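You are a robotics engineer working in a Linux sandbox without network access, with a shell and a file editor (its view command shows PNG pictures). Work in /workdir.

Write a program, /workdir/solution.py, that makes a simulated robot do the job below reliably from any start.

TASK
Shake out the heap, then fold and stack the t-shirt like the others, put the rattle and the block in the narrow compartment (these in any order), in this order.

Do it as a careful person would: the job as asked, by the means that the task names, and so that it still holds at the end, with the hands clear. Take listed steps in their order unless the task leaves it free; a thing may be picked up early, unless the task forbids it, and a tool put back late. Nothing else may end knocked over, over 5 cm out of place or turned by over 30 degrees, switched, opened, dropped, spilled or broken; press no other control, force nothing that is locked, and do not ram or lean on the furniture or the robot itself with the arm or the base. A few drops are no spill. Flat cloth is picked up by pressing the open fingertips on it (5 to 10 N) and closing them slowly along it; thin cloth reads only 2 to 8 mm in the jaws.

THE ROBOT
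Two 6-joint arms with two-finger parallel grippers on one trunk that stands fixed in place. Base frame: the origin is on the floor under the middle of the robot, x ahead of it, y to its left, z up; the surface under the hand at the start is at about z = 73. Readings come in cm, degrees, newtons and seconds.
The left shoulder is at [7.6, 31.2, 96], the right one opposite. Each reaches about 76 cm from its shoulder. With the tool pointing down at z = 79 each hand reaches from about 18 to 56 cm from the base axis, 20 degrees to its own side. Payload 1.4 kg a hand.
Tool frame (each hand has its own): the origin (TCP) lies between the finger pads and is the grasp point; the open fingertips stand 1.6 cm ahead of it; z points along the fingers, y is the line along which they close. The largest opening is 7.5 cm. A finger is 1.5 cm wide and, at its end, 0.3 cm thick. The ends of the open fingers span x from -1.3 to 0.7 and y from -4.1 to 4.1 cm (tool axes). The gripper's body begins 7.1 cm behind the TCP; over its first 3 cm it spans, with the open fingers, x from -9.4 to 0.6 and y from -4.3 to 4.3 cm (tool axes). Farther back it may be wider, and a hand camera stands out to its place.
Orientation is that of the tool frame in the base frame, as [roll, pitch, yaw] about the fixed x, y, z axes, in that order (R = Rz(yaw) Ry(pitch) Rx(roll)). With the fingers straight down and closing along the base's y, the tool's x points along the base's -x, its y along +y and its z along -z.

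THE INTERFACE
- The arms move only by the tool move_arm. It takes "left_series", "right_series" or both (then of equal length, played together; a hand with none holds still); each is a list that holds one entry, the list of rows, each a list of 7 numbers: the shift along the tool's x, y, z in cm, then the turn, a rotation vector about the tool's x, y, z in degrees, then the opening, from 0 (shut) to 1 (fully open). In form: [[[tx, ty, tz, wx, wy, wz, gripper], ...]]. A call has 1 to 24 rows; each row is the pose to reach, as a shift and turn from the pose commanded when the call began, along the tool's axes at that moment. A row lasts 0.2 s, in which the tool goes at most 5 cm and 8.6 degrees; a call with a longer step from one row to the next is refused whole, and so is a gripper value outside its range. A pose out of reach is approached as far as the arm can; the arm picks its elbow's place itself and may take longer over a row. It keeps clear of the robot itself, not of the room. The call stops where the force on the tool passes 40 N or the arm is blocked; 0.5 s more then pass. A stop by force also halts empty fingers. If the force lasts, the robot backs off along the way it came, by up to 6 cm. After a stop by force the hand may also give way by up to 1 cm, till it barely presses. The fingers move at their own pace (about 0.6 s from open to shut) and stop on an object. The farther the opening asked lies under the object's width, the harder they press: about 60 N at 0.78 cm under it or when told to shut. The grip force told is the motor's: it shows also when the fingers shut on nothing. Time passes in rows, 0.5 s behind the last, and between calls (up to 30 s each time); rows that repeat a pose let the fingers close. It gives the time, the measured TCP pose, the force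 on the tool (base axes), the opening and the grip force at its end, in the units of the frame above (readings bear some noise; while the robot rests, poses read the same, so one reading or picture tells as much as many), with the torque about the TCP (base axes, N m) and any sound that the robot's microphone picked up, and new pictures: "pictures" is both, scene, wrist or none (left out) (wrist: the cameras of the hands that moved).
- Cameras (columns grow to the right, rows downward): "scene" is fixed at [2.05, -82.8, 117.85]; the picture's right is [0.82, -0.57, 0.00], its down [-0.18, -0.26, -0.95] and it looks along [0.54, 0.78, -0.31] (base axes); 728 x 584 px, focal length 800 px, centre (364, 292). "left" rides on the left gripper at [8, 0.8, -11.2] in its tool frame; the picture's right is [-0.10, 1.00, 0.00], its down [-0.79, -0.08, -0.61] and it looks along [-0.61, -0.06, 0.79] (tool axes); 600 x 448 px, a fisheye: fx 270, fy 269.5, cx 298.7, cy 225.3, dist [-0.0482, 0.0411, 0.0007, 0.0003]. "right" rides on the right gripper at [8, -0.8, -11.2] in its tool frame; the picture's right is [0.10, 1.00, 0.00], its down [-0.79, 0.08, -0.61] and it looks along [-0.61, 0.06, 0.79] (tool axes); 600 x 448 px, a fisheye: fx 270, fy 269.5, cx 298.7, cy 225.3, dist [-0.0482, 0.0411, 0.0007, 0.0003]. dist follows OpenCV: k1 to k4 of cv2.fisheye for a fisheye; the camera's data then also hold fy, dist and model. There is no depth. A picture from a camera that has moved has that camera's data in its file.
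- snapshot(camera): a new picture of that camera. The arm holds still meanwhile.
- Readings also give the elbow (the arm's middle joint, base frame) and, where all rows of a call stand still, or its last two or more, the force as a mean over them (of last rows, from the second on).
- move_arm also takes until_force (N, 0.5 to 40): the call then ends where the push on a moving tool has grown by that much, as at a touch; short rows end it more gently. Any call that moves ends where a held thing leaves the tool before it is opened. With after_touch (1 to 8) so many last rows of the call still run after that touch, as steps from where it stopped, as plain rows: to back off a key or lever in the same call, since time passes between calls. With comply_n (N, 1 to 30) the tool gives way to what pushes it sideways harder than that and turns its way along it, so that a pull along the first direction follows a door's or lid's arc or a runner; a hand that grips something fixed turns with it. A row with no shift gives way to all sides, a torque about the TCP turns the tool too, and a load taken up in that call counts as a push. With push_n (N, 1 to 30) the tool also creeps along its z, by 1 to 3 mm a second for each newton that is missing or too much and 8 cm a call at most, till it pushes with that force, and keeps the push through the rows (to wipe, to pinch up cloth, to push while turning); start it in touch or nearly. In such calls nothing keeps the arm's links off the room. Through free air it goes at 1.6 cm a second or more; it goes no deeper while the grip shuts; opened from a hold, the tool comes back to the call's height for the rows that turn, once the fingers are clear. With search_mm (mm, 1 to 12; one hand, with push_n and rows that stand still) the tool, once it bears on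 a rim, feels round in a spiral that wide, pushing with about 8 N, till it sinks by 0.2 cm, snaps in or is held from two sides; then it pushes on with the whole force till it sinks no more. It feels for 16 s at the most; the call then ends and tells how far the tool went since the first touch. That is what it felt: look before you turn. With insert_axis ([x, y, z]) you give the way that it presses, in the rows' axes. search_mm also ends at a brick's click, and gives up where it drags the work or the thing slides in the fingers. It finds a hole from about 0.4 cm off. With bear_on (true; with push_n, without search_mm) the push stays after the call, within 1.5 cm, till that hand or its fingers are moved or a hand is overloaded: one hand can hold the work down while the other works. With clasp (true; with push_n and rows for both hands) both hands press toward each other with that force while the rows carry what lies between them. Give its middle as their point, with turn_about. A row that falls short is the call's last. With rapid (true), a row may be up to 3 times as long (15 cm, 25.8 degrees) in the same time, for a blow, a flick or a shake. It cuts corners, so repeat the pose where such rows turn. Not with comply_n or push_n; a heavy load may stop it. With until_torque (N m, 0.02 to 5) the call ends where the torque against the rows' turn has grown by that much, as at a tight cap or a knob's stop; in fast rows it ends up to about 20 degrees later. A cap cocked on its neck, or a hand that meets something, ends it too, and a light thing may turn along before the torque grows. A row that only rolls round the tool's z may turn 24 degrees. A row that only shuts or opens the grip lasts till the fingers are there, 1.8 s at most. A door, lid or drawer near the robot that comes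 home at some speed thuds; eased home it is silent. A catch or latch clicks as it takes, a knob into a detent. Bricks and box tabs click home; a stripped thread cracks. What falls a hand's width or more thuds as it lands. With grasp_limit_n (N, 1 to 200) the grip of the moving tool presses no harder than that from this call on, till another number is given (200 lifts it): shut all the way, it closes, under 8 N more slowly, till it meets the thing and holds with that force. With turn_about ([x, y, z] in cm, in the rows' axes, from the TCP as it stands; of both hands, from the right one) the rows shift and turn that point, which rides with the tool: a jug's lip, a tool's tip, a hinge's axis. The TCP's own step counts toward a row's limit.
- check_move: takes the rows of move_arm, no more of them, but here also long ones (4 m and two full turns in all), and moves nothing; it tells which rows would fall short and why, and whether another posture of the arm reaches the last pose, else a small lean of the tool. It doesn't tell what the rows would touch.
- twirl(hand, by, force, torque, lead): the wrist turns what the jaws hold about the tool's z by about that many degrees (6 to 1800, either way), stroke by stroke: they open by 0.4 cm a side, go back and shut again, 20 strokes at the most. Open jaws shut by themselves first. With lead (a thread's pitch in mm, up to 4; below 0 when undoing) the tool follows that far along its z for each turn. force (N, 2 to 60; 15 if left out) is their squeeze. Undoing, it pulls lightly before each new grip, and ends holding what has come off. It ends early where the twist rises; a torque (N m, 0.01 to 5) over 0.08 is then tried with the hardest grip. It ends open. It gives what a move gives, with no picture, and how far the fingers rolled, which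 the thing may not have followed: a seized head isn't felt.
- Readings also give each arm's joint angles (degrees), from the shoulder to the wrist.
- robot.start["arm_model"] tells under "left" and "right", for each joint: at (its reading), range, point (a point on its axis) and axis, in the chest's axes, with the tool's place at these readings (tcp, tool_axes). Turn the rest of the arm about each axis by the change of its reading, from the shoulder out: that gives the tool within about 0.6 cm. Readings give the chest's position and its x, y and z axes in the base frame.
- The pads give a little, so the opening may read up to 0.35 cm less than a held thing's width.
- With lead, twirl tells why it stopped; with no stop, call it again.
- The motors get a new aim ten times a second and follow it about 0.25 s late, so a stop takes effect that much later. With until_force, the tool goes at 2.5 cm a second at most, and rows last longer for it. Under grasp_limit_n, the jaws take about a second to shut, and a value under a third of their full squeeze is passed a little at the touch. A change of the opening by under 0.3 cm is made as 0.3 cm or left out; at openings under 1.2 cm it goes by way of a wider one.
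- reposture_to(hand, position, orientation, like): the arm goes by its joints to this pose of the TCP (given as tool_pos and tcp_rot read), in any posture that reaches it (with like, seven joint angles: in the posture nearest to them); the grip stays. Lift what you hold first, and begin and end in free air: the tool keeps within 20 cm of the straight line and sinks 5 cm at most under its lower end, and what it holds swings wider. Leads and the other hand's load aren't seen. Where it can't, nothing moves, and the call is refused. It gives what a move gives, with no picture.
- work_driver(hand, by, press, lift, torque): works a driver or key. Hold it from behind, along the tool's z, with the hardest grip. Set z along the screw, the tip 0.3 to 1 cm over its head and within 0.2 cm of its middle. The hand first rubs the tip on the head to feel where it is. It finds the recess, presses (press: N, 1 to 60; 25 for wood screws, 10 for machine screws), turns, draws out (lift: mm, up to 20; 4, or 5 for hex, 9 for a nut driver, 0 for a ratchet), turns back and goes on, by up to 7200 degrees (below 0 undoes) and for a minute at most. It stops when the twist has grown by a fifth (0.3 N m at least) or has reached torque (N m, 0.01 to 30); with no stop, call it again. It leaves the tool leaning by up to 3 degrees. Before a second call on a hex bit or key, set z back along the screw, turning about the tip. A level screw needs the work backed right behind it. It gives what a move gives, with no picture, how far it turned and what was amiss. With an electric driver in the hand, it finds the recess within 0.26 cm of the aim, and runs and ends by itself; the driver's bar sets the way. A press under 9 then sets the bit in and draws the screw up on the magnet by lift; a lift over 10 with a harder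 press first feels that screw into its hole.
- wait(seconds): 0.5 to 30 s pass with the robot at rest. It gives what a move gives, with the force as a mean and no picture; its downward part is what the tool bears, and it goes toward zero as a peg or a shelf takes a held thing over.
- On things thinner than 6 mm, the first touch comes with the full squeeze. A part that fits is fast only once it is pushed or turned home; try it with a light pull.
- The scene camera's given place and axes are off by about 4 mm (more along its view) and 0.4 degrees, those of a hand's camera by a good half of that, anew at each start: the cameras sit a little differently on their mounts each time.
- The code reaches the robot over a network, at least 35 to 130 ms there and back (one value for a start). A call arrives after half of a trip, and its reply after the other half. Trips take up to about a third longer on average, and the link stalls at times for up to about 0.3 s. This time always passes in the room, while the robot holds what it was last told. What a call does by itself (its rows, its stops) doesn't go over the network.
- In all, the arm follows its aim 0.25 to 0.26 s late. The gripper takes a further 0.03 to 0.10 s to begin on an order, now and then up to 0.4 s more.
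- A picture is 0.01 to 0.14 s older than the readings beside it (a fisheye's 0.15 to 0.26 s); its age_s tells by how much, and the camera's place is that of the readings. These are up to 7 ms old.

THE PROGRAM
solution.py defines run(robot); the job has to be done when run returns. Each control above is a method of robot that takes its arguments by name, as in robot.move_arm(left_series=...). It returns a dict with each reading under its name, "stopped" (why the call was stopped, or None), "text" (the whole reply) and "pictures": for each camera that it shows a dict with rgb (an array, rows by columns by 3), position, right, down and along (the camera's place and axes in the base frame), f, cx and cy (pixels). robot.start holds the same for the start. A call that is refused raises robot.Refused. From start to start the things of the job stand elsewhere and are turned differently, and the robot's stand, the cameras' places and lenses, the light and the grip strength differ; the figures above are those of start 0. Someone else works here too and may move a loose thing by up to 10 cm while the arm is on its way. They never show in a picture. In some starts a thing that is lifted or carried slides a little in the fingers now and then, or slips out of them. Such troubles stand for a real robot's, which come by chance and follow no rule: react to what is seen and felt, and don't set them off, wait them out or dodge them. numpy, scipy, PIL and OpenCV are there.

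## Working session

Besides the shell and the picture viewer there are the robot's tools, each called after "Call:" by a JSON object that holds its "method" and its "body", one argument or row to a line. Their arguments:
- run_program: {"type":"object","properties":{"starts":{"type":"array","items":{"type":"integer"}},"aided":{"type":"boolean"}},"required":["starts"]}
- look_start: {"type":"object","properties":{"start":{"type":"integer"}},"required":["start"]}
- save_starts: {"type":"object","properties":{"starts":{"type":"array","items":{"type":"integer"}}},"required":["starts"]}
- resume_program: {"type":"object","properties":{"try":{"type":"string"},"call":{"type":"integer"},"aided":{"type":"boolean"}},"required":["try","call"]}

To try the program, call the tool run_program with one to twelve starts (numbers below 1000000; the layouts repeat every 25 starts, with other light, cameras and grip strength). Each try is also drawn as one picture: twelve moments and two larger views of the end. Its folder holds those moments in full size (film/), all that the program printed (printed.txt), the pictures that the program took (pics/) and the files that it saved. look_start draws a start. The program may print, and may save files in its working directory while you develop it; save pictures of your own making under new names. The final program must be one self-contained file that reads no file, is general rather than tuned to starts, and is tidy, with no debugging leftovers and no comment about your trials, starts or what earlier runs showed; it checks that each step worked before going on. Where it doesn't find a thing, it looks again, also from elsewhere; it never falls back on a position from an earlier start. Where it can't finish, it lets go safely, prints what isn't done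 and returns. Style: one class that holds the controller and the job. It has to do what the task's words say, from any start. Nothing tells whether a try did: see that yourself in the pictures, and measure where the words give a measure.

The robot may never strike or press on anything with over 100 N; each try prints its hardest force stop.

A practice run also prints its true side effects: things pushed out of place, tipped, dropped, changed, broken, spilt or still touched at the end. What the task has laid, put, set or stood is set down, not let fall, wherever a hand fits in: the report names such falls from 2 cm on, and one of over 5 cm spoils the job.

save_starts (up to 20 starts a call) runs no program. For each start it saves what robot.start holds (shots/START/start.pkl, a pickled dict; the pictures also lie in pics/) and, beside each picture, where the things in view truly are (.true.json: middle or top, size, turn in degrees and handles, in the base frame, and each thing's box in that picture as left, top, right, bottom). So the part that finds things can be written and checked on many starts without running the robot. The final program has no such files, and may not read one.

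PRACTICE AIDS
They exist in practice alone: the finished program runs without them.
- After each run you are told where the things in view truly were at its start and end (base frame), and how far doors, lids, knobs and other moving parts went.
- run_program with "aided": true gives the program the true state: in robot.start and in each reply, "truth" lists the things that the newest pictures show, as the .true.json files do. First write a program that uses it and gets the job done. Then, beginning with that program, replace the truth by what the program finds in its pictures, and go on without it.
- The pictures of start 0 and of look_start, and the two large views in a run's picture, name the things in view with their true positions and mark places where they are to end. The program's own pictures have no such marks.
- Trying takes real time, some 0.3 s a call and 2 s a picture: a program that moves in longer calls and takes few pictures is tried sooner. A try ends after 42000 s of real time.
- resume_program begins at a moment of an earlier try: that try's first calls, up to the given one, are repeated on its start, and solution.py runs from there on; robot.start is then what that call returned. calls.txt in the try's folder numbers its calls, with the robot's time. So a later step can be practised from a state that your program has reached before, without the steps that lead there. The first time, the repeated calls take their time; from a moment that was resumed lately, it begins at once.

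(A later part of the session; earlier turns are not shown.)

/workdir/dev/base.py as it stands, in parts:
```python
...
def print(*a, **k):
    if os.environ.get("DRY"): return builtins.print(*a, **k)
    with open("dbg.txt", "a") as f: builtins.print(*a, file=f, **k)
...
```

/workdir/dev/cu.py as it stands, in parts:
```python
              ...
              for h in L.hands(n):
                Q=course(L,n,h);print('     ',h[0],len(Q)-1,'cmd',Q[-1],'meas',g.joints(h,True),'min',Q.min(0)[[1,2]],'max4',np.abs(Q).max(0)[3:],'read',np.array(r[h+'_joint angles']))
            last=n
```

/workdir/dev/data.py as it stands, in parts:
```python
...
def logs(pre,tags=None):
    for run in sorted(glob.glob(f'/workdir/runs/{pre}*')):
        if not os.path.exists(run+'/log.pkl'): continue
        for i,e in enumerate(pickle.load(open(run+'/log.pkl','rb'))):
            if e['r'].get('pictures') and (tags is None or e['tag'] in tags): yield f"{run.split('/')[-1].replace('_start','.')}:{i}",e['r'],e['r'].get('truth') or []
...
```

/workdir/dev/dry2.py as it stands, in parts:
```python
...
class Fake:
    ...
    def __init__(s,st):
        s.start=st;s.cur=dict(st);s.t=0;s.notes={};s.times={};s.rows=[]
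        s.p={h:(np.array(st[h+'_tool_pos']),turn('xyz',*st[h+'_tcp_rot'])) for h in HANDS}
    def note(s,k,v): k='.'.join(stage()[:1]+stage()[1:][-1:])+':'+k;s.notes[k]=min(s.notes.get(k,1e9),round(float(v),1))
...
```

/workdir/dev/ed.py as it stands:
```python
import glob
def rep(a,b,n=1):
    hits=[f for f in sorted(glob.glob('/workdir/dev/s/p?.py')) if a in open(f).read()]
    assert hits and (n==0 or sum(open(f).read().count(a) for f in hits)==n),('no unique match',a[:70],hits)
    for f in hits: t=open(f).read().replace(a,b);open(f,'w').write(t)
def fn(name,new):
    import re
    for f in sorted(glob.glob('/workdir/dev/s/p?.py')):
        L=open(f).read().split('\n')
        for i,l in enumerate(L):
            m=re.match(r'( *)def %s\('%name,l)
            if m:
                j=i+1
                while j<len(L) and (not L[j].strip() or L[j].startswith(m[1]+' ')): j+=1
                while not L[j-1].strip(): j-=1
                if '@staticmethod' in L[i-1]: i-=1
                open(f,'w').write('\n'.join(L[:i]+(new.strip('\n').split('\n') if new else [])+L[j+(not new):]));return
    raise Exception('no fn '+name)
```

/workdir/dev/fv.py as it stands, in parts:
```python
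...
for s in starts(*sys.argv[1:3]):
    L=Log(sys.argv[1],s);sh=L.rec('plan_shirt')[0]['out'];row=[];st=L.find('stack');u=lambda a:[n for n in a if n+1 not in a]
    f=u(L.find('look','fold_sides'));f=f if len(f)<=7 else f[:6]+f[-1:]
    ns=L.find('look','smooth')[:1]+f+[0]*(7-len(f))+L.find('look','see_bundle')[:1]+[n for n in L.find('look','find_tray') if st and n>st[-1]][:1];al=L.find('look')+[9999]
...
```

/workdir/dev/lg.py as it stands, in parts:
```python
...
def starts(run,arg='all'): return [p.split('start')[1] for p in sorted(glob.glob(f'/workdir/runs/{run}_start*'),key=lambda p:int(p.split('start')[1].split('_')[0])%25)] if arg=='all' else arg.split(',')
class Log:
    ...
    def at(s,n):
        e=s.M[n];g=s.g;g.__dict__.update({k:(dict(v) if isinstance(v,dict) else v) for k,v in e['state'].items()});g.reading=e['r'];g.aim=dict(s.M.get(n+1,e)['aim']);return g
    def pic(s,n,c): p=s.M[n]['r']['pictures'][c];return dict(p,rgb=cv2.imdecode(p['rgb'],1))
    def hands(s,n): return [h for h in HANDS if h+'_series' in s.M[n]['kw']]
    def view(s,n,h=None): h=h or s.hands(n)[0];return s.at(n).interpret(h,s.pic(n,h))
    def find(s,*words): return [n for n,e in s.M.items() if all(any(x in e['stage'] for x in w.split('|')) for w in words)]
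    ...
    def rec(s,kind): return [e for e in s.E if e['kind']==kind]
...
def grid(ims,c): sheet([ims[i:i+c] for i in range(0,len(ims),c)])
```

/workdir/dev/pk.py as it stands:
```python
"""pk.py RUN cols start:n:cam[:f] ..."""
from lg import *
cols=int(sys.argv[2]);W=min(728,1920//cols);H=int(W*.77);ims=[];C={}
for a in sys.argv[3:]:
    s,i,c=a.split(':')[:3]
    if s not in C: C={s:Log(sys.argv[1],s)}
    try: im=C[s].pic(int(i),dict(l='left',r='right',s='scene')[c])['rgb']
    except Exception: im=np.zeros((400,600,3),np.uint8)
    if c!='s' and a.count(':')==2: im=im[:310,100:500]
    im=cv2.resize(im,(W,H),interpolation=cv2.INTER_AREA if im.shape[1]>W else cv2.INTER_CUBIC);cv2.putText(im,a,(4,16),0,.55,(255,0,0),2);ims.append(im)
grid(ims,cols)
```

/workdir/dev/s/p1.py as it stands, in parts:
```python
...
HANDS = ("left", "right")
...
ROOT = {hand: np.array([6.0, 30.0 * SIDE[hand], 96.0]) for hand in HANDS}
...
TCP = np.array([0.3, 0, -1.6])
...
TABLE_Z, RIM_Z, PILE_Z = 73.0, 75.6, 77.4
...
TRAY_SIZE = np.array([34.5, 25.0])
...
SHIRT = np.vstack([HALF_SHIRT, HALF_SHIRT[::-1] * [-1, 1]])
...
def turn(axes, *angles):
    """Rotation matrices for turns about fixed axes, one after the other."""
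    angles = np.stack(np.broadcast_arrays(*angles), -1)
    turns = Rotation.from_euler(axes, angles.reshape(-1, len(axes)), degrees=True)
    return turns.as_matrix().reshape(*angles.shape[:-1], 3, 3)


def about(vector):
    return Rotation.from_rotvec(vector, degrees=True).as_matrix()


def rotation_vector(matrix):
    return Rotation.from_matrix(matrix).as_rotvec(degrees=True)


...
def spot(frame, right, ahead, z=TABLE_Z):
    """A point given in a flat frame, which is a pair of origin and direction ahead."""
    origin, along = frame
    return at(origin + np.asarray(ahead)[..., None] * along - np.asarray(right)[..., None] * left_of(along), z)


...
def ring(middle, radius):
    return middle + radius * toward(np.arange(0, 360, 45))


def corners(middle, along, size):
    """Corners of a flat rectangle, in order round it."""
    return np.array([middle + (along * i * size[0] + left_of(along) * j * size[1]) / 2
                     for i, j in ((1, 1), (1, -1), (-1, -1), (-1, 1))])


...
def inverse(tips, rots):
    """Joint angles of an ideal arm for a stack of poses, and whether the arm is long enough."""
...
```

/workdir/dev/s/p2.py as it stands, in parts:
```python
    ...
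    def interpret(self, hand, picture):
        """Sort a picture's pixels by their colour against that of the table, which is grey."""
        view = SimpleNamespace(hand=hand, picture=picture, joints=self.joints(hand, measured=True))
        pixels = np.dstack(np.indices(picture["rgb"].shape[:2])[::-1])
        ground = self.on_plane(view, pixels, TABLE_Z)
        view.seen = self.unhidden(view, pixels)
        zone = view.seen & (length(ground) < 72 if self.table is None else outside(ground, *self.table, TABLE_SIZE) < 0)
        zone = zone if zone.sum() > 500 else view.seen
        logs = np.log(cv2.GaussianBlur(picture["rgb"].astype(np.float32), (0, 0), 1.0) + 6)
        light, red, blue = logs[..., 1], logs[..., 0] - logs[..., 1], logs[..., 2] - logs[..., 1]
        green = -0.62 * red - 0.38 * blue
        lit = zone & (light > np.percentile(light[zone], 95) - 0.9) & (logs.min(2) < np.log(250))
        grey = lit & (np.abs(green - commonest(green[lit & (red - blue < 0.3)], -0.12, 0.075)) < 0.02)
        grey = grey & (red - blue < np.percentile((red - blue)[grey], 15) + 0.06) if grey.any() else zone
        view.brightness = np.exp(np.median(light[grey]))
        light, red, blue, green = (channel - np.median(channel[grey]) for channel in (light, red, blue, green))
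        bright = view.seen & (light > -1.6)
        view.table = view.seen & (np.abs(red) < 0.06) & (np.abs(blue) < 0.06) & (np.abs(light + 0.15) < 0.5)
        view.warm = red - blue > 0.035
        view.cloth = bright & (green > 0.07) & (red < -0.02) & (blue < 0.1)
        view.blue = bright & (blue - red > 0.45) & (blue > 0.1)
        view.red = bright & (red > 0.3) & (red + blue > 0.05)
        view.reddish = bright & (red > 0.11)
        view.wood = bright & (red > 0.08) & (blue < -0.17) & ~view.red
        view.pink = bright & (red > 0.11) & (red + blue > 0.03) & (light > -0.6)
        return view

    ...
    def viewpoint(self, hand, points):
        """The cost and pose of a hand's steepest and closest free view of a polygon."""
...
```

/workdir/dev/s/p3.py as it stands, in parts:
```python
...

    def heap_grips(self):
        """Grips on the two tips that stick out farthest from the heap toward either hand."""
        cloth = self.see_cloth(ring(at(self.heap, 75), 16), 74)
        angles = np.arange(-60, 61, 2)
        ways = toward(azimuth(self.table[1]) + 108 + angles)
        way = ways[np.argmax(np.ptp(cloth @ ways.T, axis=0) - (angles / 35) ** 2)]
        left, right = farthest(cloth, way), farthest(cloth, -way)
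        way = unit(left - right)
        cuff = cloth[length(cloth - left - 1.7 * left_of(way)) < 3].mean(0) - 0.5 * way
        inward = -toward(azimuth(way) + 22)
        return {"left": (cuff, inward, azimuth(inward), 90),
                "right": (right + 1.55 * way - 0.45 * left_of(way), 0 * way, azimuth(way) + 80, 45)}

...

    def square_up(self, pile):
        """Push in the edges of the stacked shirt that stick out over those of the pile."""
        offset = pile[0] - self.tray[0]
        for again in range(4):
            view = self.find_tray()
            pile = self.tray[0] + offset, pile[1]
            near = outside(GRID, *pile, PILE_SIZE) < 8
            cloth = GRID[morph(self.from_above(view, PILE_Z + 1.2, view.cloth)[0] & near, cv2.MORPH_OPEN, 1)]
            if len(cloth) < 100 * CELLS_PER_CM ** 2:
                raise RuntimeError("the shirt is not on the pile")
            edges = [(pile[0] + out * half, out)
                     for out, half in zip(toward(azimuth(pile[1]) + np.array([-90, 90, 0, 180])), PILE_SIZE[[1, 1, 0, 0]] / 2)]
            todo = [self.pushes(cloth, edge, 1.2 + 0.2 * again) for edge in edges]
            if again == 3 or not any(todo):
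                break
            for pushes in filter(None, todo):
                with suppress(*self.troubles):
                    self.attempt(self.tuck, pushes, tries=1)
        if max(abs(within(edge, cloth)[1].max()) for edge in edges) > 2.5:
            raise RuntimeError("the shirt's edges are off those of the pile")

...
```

```bash
cd /workdir/dev; cat > oe.py <<'E'
"""oe.py RUNS: brightness and clipping of the looks"""
from lg import *
for run in sys.argv[1].split(','):
  for s in starts(run):
    L=Log(run,s);out=[]
    for n in L.find('look'):
        for h in L.hands(n):
            try: im=L.pic(n,h)['rgb']
            except Exception: continue
            c=im[:296,60:540]
            out.append((n,h[0],(c[...,1]>=246).mean(),(c.min(2)>=246).mean(),np.median(c[...,1])))
    bad=[o for o in out if o[2]>0.02]
    print(run,s,len(out),len(bad),' '.join('%d%s:%.2f/%.2f'%o[:4] for o in sorted(bad,key=lambda o:-o[2])[:7]))
E
python oe.py 023,024,025
```

```text
023 51 49 0 
023 26 37 8 6r:0.31/0.28 4r:0.12/0.08 113r:0.09/0.01 131r:0.05/0.00 6l:0.04/0.03 240r:0.03/0.00 291r:0.03/0.00
023 28 30 1 6r:0.07/0.00
023 32 31 0 
023 33 31 1 189r:0.04/0.02
023 59 35 1 84r:0.07/0.01
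023 35 33 7 187r:0.18/0.02 179r:0.13/0.08 2r:0.10/0.07 189r:0.08/0.05 159r:0.06/0.00 220r:0.03/0.00 2l:0.02/0.00
023 36 34 1 4r:0.05/0.00
023 13 36 2 31r:0.03/0.01 2r:0.02/0.01
023 41 55 30 94l:0.59/0.33 106l:0.55/0.30 18l:0.54/0.27 120l:0.52/0.28 19l:0.45/0.21 105l:0.45/0.17 95l:0.43/0.12
023 44 41 0 
023 70 33 0 
024 76 37 6 65r:0.05/0.00 12r:0.04/0.00 244r:0.04/0.00 156r:0.03/0.00 4r:0.03/0.01 154r:0.02/0.00
024 53 30 5 179r:0.13/0.00 6l:0.06/0.04 67l:0.03/0.00 4l:0.03/0.00 6r:0.02/0.00
024 54 46 0 
024 81 32 2 2l:0.10/0.07 4l:0.03/0.01
024 58 32 2 205r:0.08/0.06 8r:0.03/0.00
024 84 35 3 2l:0.08/0.06 135l:0.04/0.00 220l:0.02/0.00
024 60 32 0 
024 37 34 1 6r:0.15/0.00
024 64 35 3 6r:0.06/0.00 238r:0.04/0.00 6l:0.02/0.00
024 66 32 0 
024 69 38 0 
024 73 31 0 
025 50 27 0 
025 152 34 0 
025 55 39 17 210l:0.16/0.00 70l:0.15/0.00 71l:0.13/0.00 76l:0.13/0.00 107l:0.12/0.00 134l:0.10/0.00 124l:0.10/0.00
025 106 31 1 2r:0.02/0.00
025 134 37 2 2l:0.07/0.06 2r:0.06/0.06
025 109 33 0 
025 63 29 0 
025 65 31 0 
025 42 31 0 
025 94 29 7 206r:0.18/0.15 8r:0.18/0.13 140r:0.12/0.09 195r:0.05/0.00 2r:0.03/0.01 193r:0.03/0.00 157r:0.02/0.00
025 95 29 2 2r:0.04/0.03 14r:0.03/0.02
025 46 61 38 172r:0.36/0.15 137r:0.34/0.29 136r:0.30/0.26 257r:0.29/0.24 10r:0.26/0.21 245r:0.25/0.09 258r:0.22/0.15
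```

```bash
cd /workdir/dev; cat > oe2.py <<'E'
from lg import *
for run,s in (('023','41'),('025','46'),('025','55')):
    L=Log(run,s);out=[]
    for n in L.find('look'):
        for h in L.hands(n):
            v=L.view(n,h);im=v.picture['rgb']
            out.append('%s%d%s:%d/%d'%('' if n-1 in L.find('look') else '| ',n,h[0],v.brightness,im.mean()))
    print(run,s,' '.join(out))
E
python oe2.py; python pk.py 025 4 46:135:r:f 46:137:r:f 46:172:r:f 46:173:r:f 46:258:r:f 55:71:l:f 55:210:l:f 94:206:r:f; cp /tmp/v.png /tmp/a.png; python pk.py 023 4 41:94:l:f 41:95:l:f 41:19:l:f 41:106:l:f; python -c "
import cv2,numpy as np
cv2.imwrite('/tmp/v.png',np.vstack([cv2.imread('/tmp/a.png'),cv2.imread('/tmp/v.png')]))"
```

```text
023 41 | 2l:238/147 | 2r:214/131 3l:239/148 3r:218/134 4l:232/142 4r:194/119 | 6l:237/156 | 6r:190/137 7l:241/159 7r:203/148 8l:229/150 8r:184/133 | 10l:242/153 | 10r:206/147 11l:246/161 11r:190/135 12l:239/151 12r:187/133 | 14r:175/135 | 16r:201/142 | 18l:226/194 19l:233/192 20l:235/191 | 22r:175/122 | 40r:193/126 | 57r:218/153 58r:204/143 | 70r:188/119 | 81r:195/119 | 83l:215/156 84l:219/158 85l:214/152 | 94l:230/166 95l:221/160 96l:219/158 | 105l:222/161 106l:228/165 107l:215/155 | 120l:229/164 121l:218/156 122l:217/155 | 131r:174/136 | 142r:216/137 143r:194/122 | 145l:207/165 | 156r:199/141 | 158r:216/148 159r:202/138 | 161r:171/131 | 178r:207/141 | 180r:174/129 | 197r:204/139 | 199r:226/155 200r:201/137 | 211r:172/133
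025 46 | 2l:187/126 | 2r:216/148 3l:207/140 3r:214/147 | 5l:218/156 | 5r:203/154 6l:207/148 6r:213/161 | 8l:195/135 | 8r:202/155 | 10r:242/163 11r:230/151 12r:236/155 | 14r:189/144 | 16l:194/149 | 18l:183/130 | 35l:172/119 | 52r:199/151 | 63l:189/147 | 73l:192/150 | 75l:191/149 | 91l:182/134 | 100l:182/134 | 109l:191/141 | 121l:189/139 | 135r:241/157 136r:244/166 137r:245/170 | 139l:197/132 | 139r:229/158 140l:196/131 140r:212/143 | 142l:201/143 | 142r:209/156 | 144l:210/146 | 144r:214/160 | 155r:227/160 156r:228/157 157r:226/154 | 159l:184/143 | 171r:228/155 172r:233/166 173r:228/157 | 178r:225/153 179r:224/153 180r:227/157 | 182r:220/150 183r:225/153 184r:220/149 | 186l:197/130 | 203r:204/147 | 221r:226/158 222r:211/144 | 224r:193/137 | 241r:206/138 | 243r:229/155 244r:226/153 245r:230/163 | 256r:239/155 257r:244/165 258r:242/158
025 55 | 2l:200/121 | 2r:181/105 | 4l:207/130 | 4r:175/113 | 6l:220/131 | 6r:184/109 7l:210/125 7r:182/108 | 9r:170/129 | 11r:180/129 | 13l:198/145 | 15l:196/133 | 32l:193/136 | 49r:178/129 | 60l:207/135 | 70l:224/151 71l:210/143 | 76l:207/136 | 87l:194/127 | 97l:204/135 | 107l:214/142 | 113l:202/132 | 124l:203/133 | 134l:202/133 | 144l:187/125 | 154l:203/136 | 159l:197/129 | 170l:189/124 | 180l:197/130 | 190l:195/132 | 200r:161/103 | 208r:157/119 | 210l:176/133 | 224r:182/119 | 240r:149/115 | 242l:195/114 | 259r:152/105 | 277r:158/116 | 279r:157/120
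```

View /tmp/v.png

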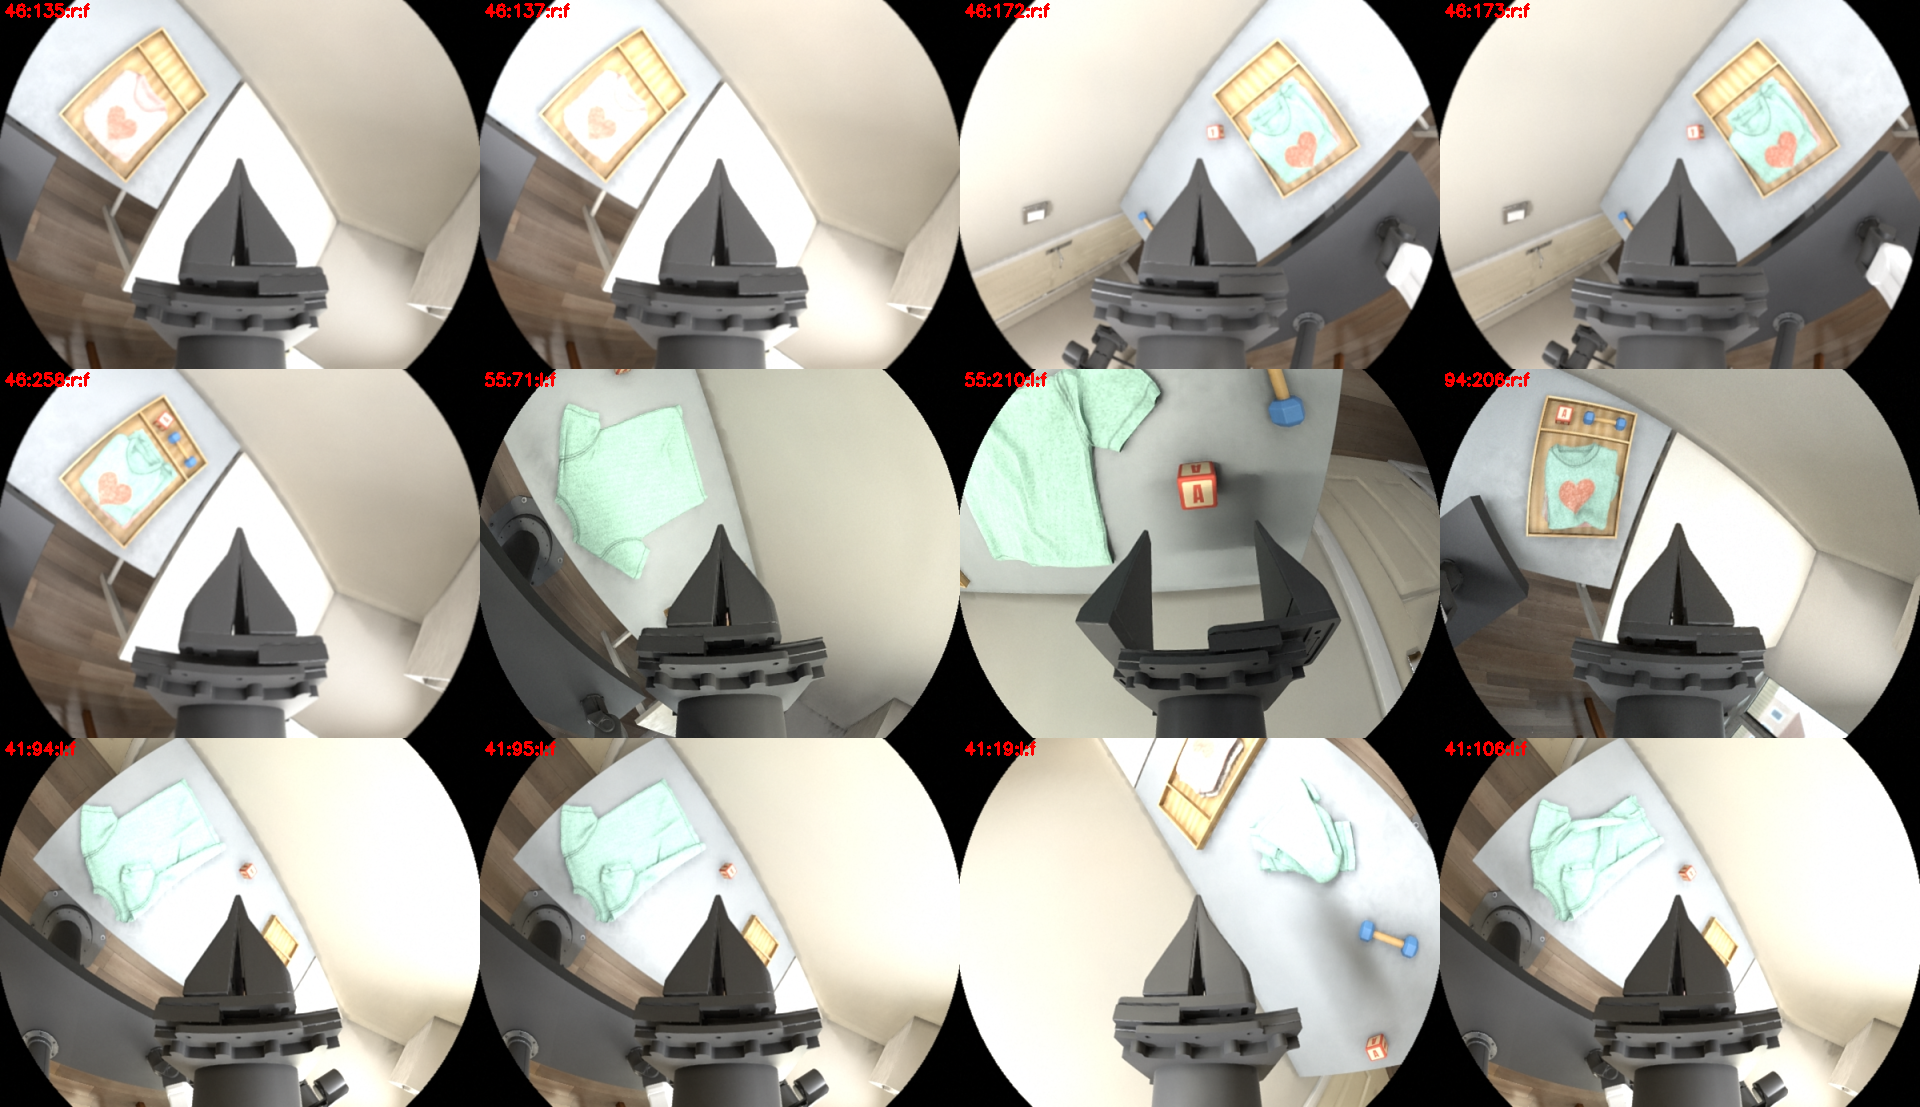

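```bash
cd /workdir/dev; cp -r s s025; cat > e1.py <<'E'
from ed import *
rep("""        view.cloth = bright & (green > 0.07) & (red < -0.02) & (blue < 0.1)
""","""        view.cloth = bright & (red < -0.02) & ((green > 0.07) & (blue < 0.1) | (logs[..., 1] > np.log(250)) & (red < -0.035))
""")
E
python e1.py; cat > om.py <<'E'
"""om.py run:start:n:hand ...: cloth mask outlines"""
from lg import *
ims=[];C={}
for a in sys.argv[1:]:
    r,s,n,h=a.split(':');h=dict(l='left',r='right')[h]
    if (r,s) not in C: C={(r,s):Log(r,s)}
    v=C[r,s].view(int(n),h);im=v.picture['rgb'].copy()
    for m,c in ((v.cloth,(0,120,0)),(v.pink,(255,0,255))): im[m]=(0.6*im[m]+0.4*np.array(c)).astype(np.uint8)
    im=im[:320,60:540].copy();cv2.putText(im,a,(4,16),0,.55,(255,0,0),2);ims.append(im)
grid(ims,4)
E
python om.py 025:55:71:l 025:55:107:l 025:55:70:l 025:55:15:l 025:46:137:r 025:46:173:r 025:46:258:r 025:46:157:r 023:41:94:l 023:41:96:l 023:41:20:l 023:41:106:l 023:41:120:l 023:41:12:l 022:29:136:l 023:26:113:r
```

```text
Traceback (most recent call last):
  File "/workdir/dev/om.py", line 7, in <module>
    v=C[r,s].view(int(n),h);im=v.picture['rgb'].copy()
  File "/workdir/dev/lg.py", line 16, in view
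    def view(s,n,h=None): h=h or s.hands(n)[0];return s.at(n).interpret(h,s.pic(n,h))
                                                                          ~~~~~^^^^^
  File "/workdir/dev/lg.py", line 14, in pic
    def pic(s,n,c): p=s.M[n]['r']['pictures'][c];return dict(p,rgb=cv2.imdecode(p['rgb'],1))
                      ~~~~~~~~~~~~~~~~~~~~~~~^^^
KeyError: 'left'
```

View /tmp/v.png

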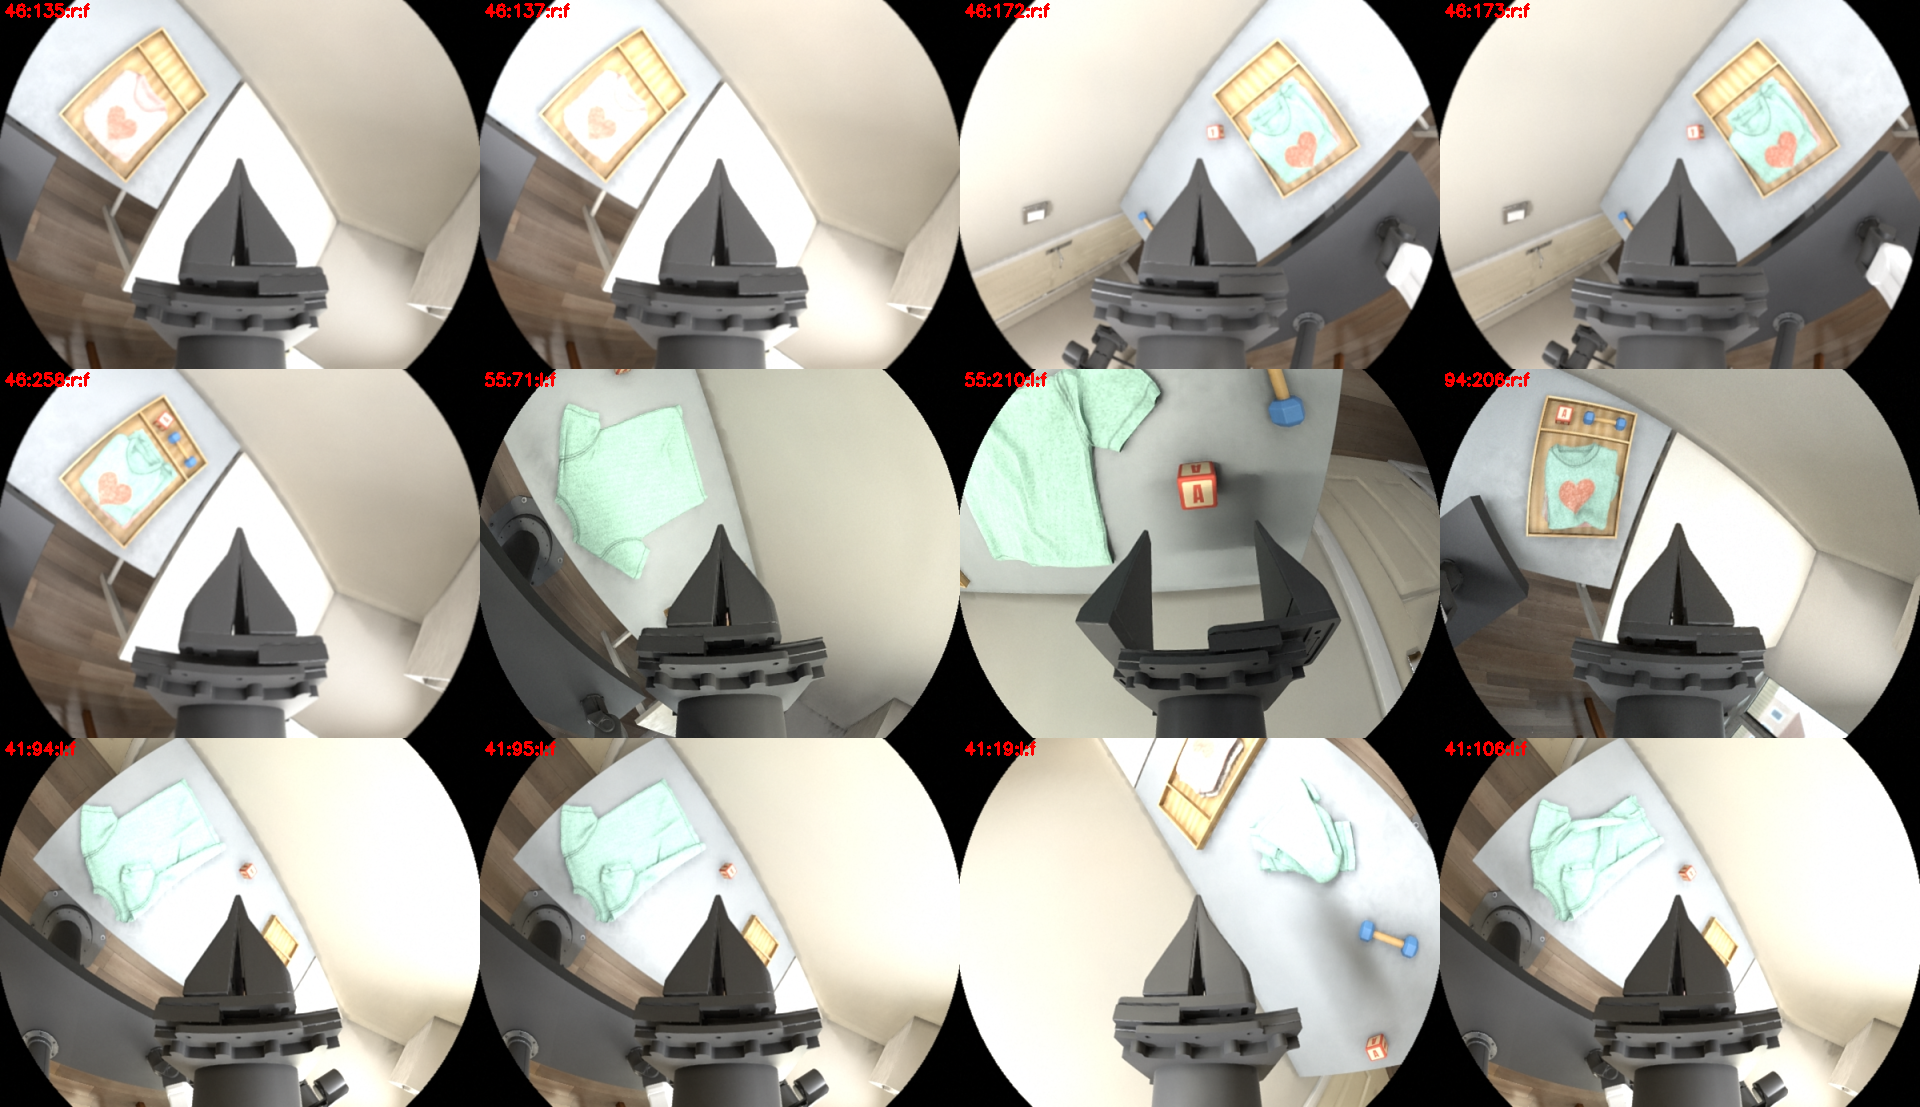

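```bash
cd /workdir/dev; grep -n "view.cloth =" s/p2.py; sed -i "s/    v=C\[r,s\].view(int(n),h)/    h=h if h in C[r,s].hands(int(n)) else None;v=C[r,s].view(int(n),h)/" om.py; python om.py 025:55:71:l 025:55:107:l 025:55:70:l 025:55:15:l 025:46:137:r 025:46:173:r 025:46:258:r 025:46:157:r 023:41:94:l 023:41:96:l 023:41:20:l 023:41:106:l 023:41:120:l 023:41:12:l 022:29:136:l 023:26:113:r && echo ok
```

```text
58:        view.cloth = bright & (red < -0.02) & ((green > 0.07) & (blue < 0.1) | (logs[..., 1] > np.log(250)) & (red < -0.035))
ok
```

View /tmp/v.png

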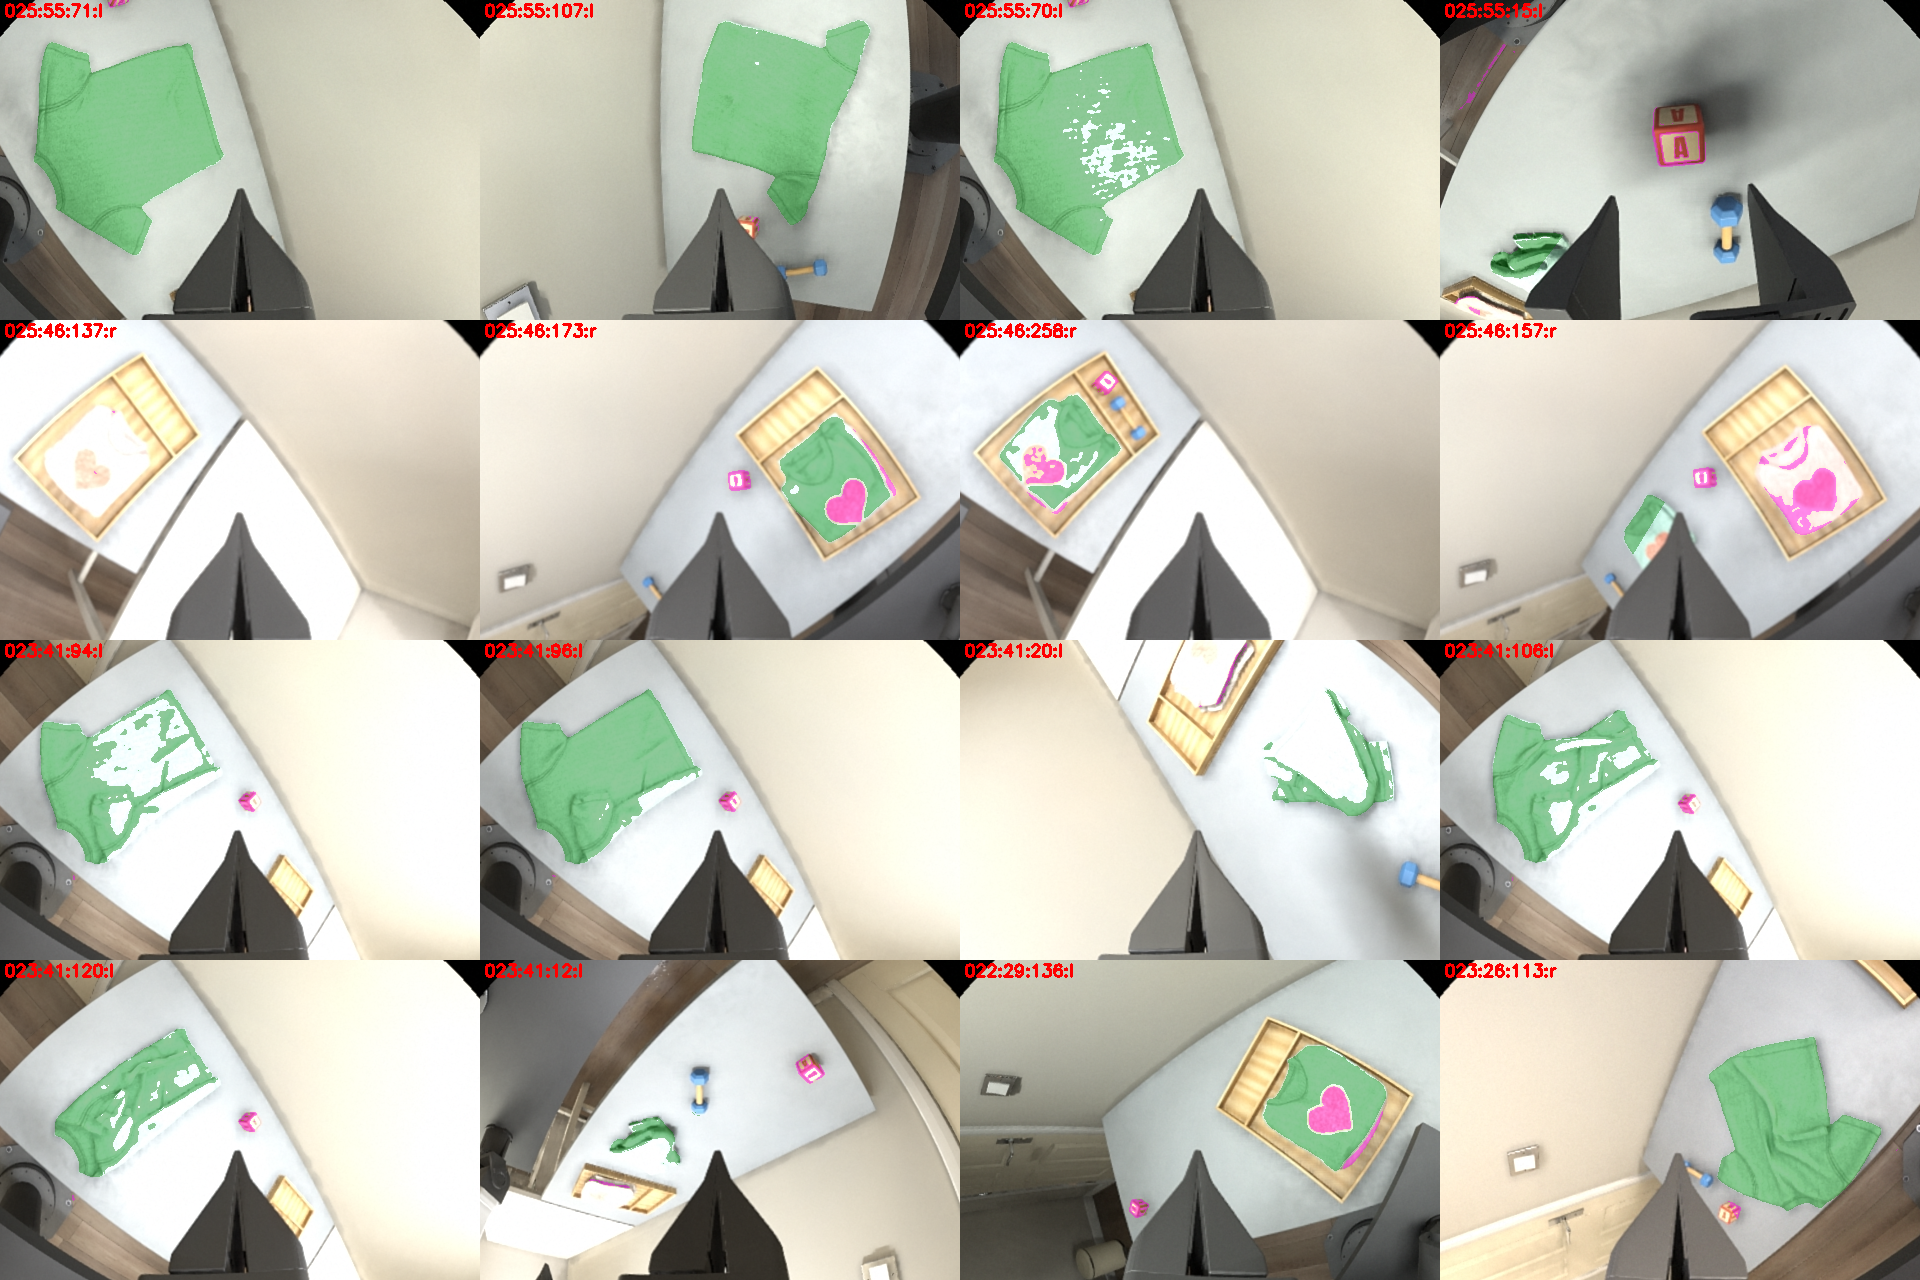

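```bash
cd /workdir/dev; cat > t1.py <<'E'
from lg import *
L=Log('025','50')
for n in range(96,110):
    e=L.M[n];r=e['r']
    for h in L.hands(n):
        print(n,e['stage'][-3:] if not isinstance(e['stage'],str) else e['stage'][-50:],h,len(e['kw'][h+'_series'][0]),r['clock'],np.array(r[h+'_tool_pos']),np.array(r[h+'_tcp_rot']),np.array(r[h+'_joint angles']),np.array(r[h+'_force']),r['stopped'],[ (k,str(v)[:80]) for k,v in r.items() if 'reach' in k])
for s in ('55','46','50','63','42'):
    L=Log('025',s)
    n=L.find('look','fold_sides')[0];g=L.at(n);sh=L.rec('plan_shirt')[0]['out']
    print(s,'shirt',[round(g.viewpoint(h,spot(sh,*SHIRT.T))[0]) for h in HANDS],end=' ')
    n=L.find('look','heap_grips')[0];g=L.at(n)
    print('heap',[round(g.viewpoint(h,ring(at(g.heap,75),16))[0]) for h in HANDS],end=' ')
    print('home',[round(g.viewpoint(h,at(corners(*g.tray,TRAY_SIZE+6),RIM_Z))[0]) for h in HANDS],end=' ')
    if L.find('look','square_up'):
        n=L.find('look','square_up')[0];g=L.at(n)
        print('near',[round(g.viewpoint(h,at(corners(*g.tray,TRAY_SIZE+6),RIM_Z))[0]) for h in HANDS],end=' ')
    print()
E
sed -i "s/('55','46'/('94','46'/" t1.py; python t1.py
```

```text
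96 ['fold_hem', 'fold_edge', 'release'] left 5 187.9 [59.6  9.5 84.5] [128.9  17.6 139.9] [ 33.9  73.3   0.   32.8  49.4 138.9  -8.9] [ 0.5 -0.8  0. ] None []
97 ['release', 'shake_off', 'jaws'] left 1 188.8 [59.6  9.6 84.7] [128.9  18.1 140. ] [ 33.9  72.1   0.   34.9  48.2 138.9  -8.9] [0.  0.6 0.2] None []
98 ['view_of', 'reach', 'travel'] left 14 192.8 [ 26.1  38.5 104. ] [-179.2   16.3 -154.5] [-23.4 -15.3   0.  103.5  75.6  89.8   2. ] [2.3 1.1 1.1] None []
98 ['view_of', 'reach', 'travel'] right 14 192.8 [ 44.    5.2 118.7] [130.3  -8.5 147.4] [30.6 37.3  0.  24.4 73.4 64.5 77.7] [1.  0.3 0.3] None []
99 ['see_cloth', 'view_of', 'look'] right 1 193.5 [ 43.8   5.1 118.4] [130.9  -8.8 147.3] [30.5 37.   0.  25.2 73.6 64.5 77.7] [-1.8 -0.7 -2.7] None []
100 ['let_go', 'shift'] left 1 194.6 [ 26.1  38.5 104. ] [-179.    16.2 -154.3] [-23.6 -15.4   0.  103.4  75.7  89.5   1.9] [-0.6  0.   0.2] None []
101 ['let_go', 'shift'] right 1 195.4 [ 43.9   5.2 118. ] [131.6  -9.2 147.2] [30.5 37.7  0.  24.4 74.4 64.5 77.7] [ 1.6 -0.5  1.2] None []
102 ['let_go', 'shift'] left 2 196.4 [ 26.   38.4 110.5] [-178.8   22.7 -154.3] [-23.4 -15.7   0.   88.5  84.5  89.7   2.1] [ 0.4 -0.1 -1.8] None []
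102 ['let_go', 'shift'] right 2 196.4 [ 43.    4.9 124.2] [119.5  -5.9 149.2] [30.2 27.7  0.  34.8 61.1 62.2 79.5] [2.6 1.1 4.2] None []
103 ['view_of', 'reach', 'travel'] left 2 197.6 [ 26.   38.4 104.2] [-178.6   16.3 -154.1] [-23.8 -15.5   0.  103.   76.2  89.2   2.1] [1.6 1.  2.3] None []
103 ['view_of', 'reach', 'travel'] right 2 197.6 [ 44.    5.2 117.5] [131.8 -10.  146.9] [30.4 35.2  0.  30.7 70.8 64.2 78.4] [-2.4 -1.4 -3.2] None []
104 ['see_cloth', 'view_of', 'look'] right 1 198.4 [ 43.9   5.2 117.3] [132.1 -10.1 146.9] [30.5 35.2  0.  31.1 70.8 64.2 78.4] [-2.1 -1.2 -2.4] None []
105 ['pinch', 'reach', 'travel'] left 17 203.0 [31.9 20.3 81.9] [-175.    35.3   82.4] [  8.   16.7   0.  126.2  42.9  54.8 -93. ] [ 0.8 -0.2  0.4] None []
105 ['pinch', 'reach', 'travel'] right 17 203.0 [27.   9.2 83.4] [-178.    40.6 -101.5] [ 59.3  23.7   0.  118.2  -1.4  79.5 -14.7] [-1.2 -1.4  0. ] None []
106 ['pinch_end', 'pinch', 'lower'] left 8 205.1 [32.  20.1 74.8] [-176.7   36.7   81.5] [  7.6  29.    0.  131.2  24.6  53.4 -93.6] [-1.   2.  13.5] None []
106 ['pinch_end', 'pinch', 'lower'] right 8 205.1 [27.4 10.6 76.7] [-175.3   45.9  -99.4] [ 59.9  35.9   0.  123.  -24.1  79.8 -14.5] [-2.2 -1.6  7.5] None []
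107 ['pinch_end', 'pinch', 'jaws'] left 1 206.5 [33.1 19.7 74.7] [179.7  37.5  79.3] [  7.6  29.2   0.  131.1  21.7  52.5 -93.7] [ 0.2  1.4 10.6] None []
107 ['pinch_end', 'pinch', 'jaws'] right 1 206.5 [27.6 10.8 76.9] [-174.3   46.6  -98.6] [ 59.8  36.    0.  123.2 -25.2  80.  -14.9] [-0.5 -0.8  7.4] None []
108 ['fold', 'turn_over'] left 17 211.3 [62.1 13.9 76.5] [159.9  36.7  67.4] [  9.2  72.3   0.   43.4  49.2  51.3 -91.4] [0.9 0.1 0.4] stopped in row 17 (right hand): the arm was blocked; the commanded pose is now the measured one []
108 ['fold', 'turn_over'] right 17 211.3 [61.6  4.  83.7] [-163.9   44.2  -91. ] [ 27.1  73.4   0.   29.3  38.2  62.6 -45.4] [-2.5  0.2  1.3] stopped in row 17 (right hand): the arm was blocked; the commanded pose is now the measured one []
109 ['fold', 'turn_over'] left 14 214.9 [32.4 20.1 76.2] [-176.3   35.7   81.5] [  8.1  26.8   0.  129.3  28.8  54.4 -93.2] [-0.1 -0.7  1.4] None []
109 ['fold', 'turn_over'] right 14 214.9 [26.2  9.2 77.2] [ 179.8   38.6 -102.9] [ 59.9  33.5   0.  119.8 -10.6  79.2 -13.6] [0.  1.5 0.7] None []
94 shirt [33, 31] Traceback (most recent call last):
  File "/workdir/dev/t1.py", line 12, in <module>
    print('heap',[round(g.viewpoint(h,ring(at(g.heap,75),16))[0]) for h in HANDS],end=' ')
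                                           ~~^^^^^^^^^^^
  File "sol", line 86, in at
TypeError: unsupported operand type(s) for *: 'NoneType' and 'int'
```

```bash
cd /workdir/dev; cat > t2.py <<'E'
from lg import *
R=[]
for run in ('023','024','025'):
  for s in starts(run):
    L=Log(run,s)
    for n,e in L.M.items():
        if 'r' not in e or e['r'] is None: continue
        for h in L.hands(n):
            tip0,rot0=e['aim'][h];rows=np.array(e['kw'][h+'_series'][0])
            rots=rot0@about(rows[:,3:6]);tcp=tip0+rot0@TCP+rows[:,:3]@rot0.T;tips=tcp-rots@TCP
            q=inverse(tips-ROOT[h],rots)[0];r=e['r']
            if any(w in e['stage'] for w in('lower','jaws','set_down','slide_tray')): continue
            dev=np.linalg.norm(r[h+'_tool_pos']-tcp[-1]);da=np.linalg.norm(rotation_vector(turn('xyz',*r[h+'_tcp_rot'])@rots[-1].T))
            R.append((q[-1,2],q[:,2].min(),r[h+'_joint angles'][3],dev,da,run,s,n,h,e['stage'][-2:],bool(r['stopped'])))
A=np.array([r[:5] for r in R])
for lo,hi in ((0,26),(26,29),(29,32),(32,35),(35,38),(38,42),(42,50),(50,70),(70,180)):
    m=(A[:,0]>=lo)&(A[:,0]<hi)
    if m.any(): print(lo,hi,m.sum(),'q3 err',np.percentile(A[m,2]-A[m,0],[0,5,50,95,100]),'dev',np.percentile(A[m,3],[50,90,100]),'ang',np.percentile(A[m,4],[50,90,100]))
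for r in R:
    if r[1]<45 and (r[3]>1.2 or r[-1]): print(np.array(r[:5]),*r[5:])
E
python t2.py | cut -c1-170 | head -50
```

```text
26 29 73 q3 err [-6.9 -2.8  0.5  3.6  4.5] dev [ 0.4  1.  26. ] ang [  0.6   1.6 178.8]
29 32 89 q3 err [-8.7 -4.2  0.7  4.1 19.5] dev [0.4 0.9 3.8] ang [0.6 1.3 5.8]
32 35 115 q3 err [-4.9 -1.8  0.2  3.5  6.6] dev [0.3 0.8 1.1] ang [0.6 1.1 1.8]
35 38 104 q3 err [-3.4 -1.1  0.5  3.7 21.8] dev [0.4 1.3 4.8] ang [0.6 1.3 3.8]
38 42 177 q3 err [-3.  -2.1  0.8 21.  24.3] dev [0.4 4.7 5.3] ang [0.6 1.2 2.1]
42 50 415 q3 err [-6.4 -1.2  0.6  2.6 22.2] dev [ 0.4  0.9 36.6] ang [ 0.5  1.2 81. ]
50 70 1547 q3 err [-13.   -0.9   0.3   1.9  48.6] dev [ 0.4  1.  13.4] ang [ 0.5  1.3 28.7]
70 180 3884 q3 err [-5.  -0.7  0.   1.2 15.3] dev [0.3 0.7 9.2] ang [ 0.5  1.  42.1]
[37.6 37.6 59.4  4.8  1.4] 023 51 130 left ['reach', 'travel'] False
[37.6 37.6 59.4  4.8  1.4] 023 51 131 left ['view_of', 'look'] False
[87.3 41.5 96.1  4.5  0.7] 023 51 132 left ['reach', 'travel'] False
[40.1 40.1 60.9  4.8  1.1] 023 51 134 left ['reach', 'travel'] False
[40.1 40.1 60.9  4.8  1.2] 023 51 135 left ['view_of', 'look'] False
[87.3 43.8 95.6  4.6  0.7] 023 51 136 left ['reach', 'travel'] False
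[40.  40.  60.8  4.7  1.2] 023 51 138 left ['reach', 'travel'] False
[40.  40.  60.8  4.7  1.2] 023 51 139 left ['view_of', 'look'] False
[87.1 43.8 95.6  4.5  0.7] 023 51 140 left ['reach', 'travel'] False
[39.8 39.8 60.4  4.8  1.5] 023 51 142 left ['reach', 'travel'] False
[39.8 39.8 60.4  4.8  1.5] 023 51 143 left ['view_of', 'look'] False
[87.  43.5 95.8  4.5  0.6] 023 51 144 left ['reach', 'travel'] False
[39.6 39.6 60.5  4.8  1.3] 023 51 146 left ['reach', 'travel'] False
[39.6 39.6 60.3  4.7  1.2] 023 51 147 left ['view_of', 'look'] False
[39.6 39.6 60.3  4.7  1.1] 023 51 148 left ['let_go', 'shift'] False
[42.7 41.6 63.   4.5  1.2] 023 51 150 left ['let_go', 'shift'] False
[39.9 39.9 60.4  4.7  1.2] 023 51 153 left ['reach', 'travel'] False
[39.9 39.9 60.4  4.6  1.3] 023 51 154 left ['view_of', 'look'] False
[87.2 43.7 96.6  4.6  0.6] 023 51 155 left ['reach', 'travel'] False
[40.  40.  61.   4.9  1.2] 023 51 157 left ['reach', 'travel'] False
[40.  40.  61.   4.9  1.2] 023 51 158 left ['view_of', 'look'] False
[87.1 43.7 95.7  4.6  0.8] 023 51 159 left ['reach', 'travel'] False
[39.7 39.7 60.6  4.8  1.1] 023 51 161 left ['reach', 'travel'] False
[39.7 39.7 60.6  4.8  1.2] 023 51 162 left ['view_of', 'look'] False
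[87.1 43.4 95.7  4.6  0.9] 023 51 163 left ['reach', 'travel'] False
[39.7 39.7 60.8  4.7  1. ] 023 51 165 left ['reach', 'travel'] False
[39.7 39.7 60.8  4.7  1.1] 023 51 166 left ['view_of', 'look'] False
[87.1 43.4 95.9  4.6  0.8] 023 51 167 left ['reach', 'travel'] False
[39.8 39.8 59.9  4.8  1.6] 023 51 169 left ['reach', 'travel'] False
[39.8 39.8 59.9  4.8  1.5] 023 51 170 left ['view_of', 'look'] False
[39.8 39.8 59.9  4.8  1.5] 023 51 171 left ['let_go', 'shift'] False
[42.9 41.8 63.3  4.6  1. ] 023 51 173 left ['let_go', 'shift'] False
[39.6 39.6 60.6  4.8  1.4] 023 51 176 left ['reach', 'travel'] False
[39.6 39.6 60.6  4.7  1.1] 023 51 177 left ['view_of', 'look'] False
[86.9 43.3 95.8  4.5  0.6] 023 51 178 left ['reach', 'travel'] False
[39.5 39.5 60.2  4.8  1.5] 023 51 180 left ['reach', 'travel'] False
[39.5 39.5 60.2  4.8  1.5] 023 51 181 left ['view_of', 'look'] False
[87.1 43.2 95.7  4.4  1. ] 023 51 182 left ['reach', 'travel'] False
[39.7 39.7 61.   4.8  1.2] 023 51 184 left ['reach', 'travel'] False
[39.7 39.7 61.   4.8  1.2] 023 51 185 left ['view_of', 'look'] False
[87.2 43.4 96.   4.5  0.9] 023 51 186 left ['reach', 'travel'] False
[107.   36.6 117.6   4.3   1.2] 023 51 203 left ['reach', 'travel'] False
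```

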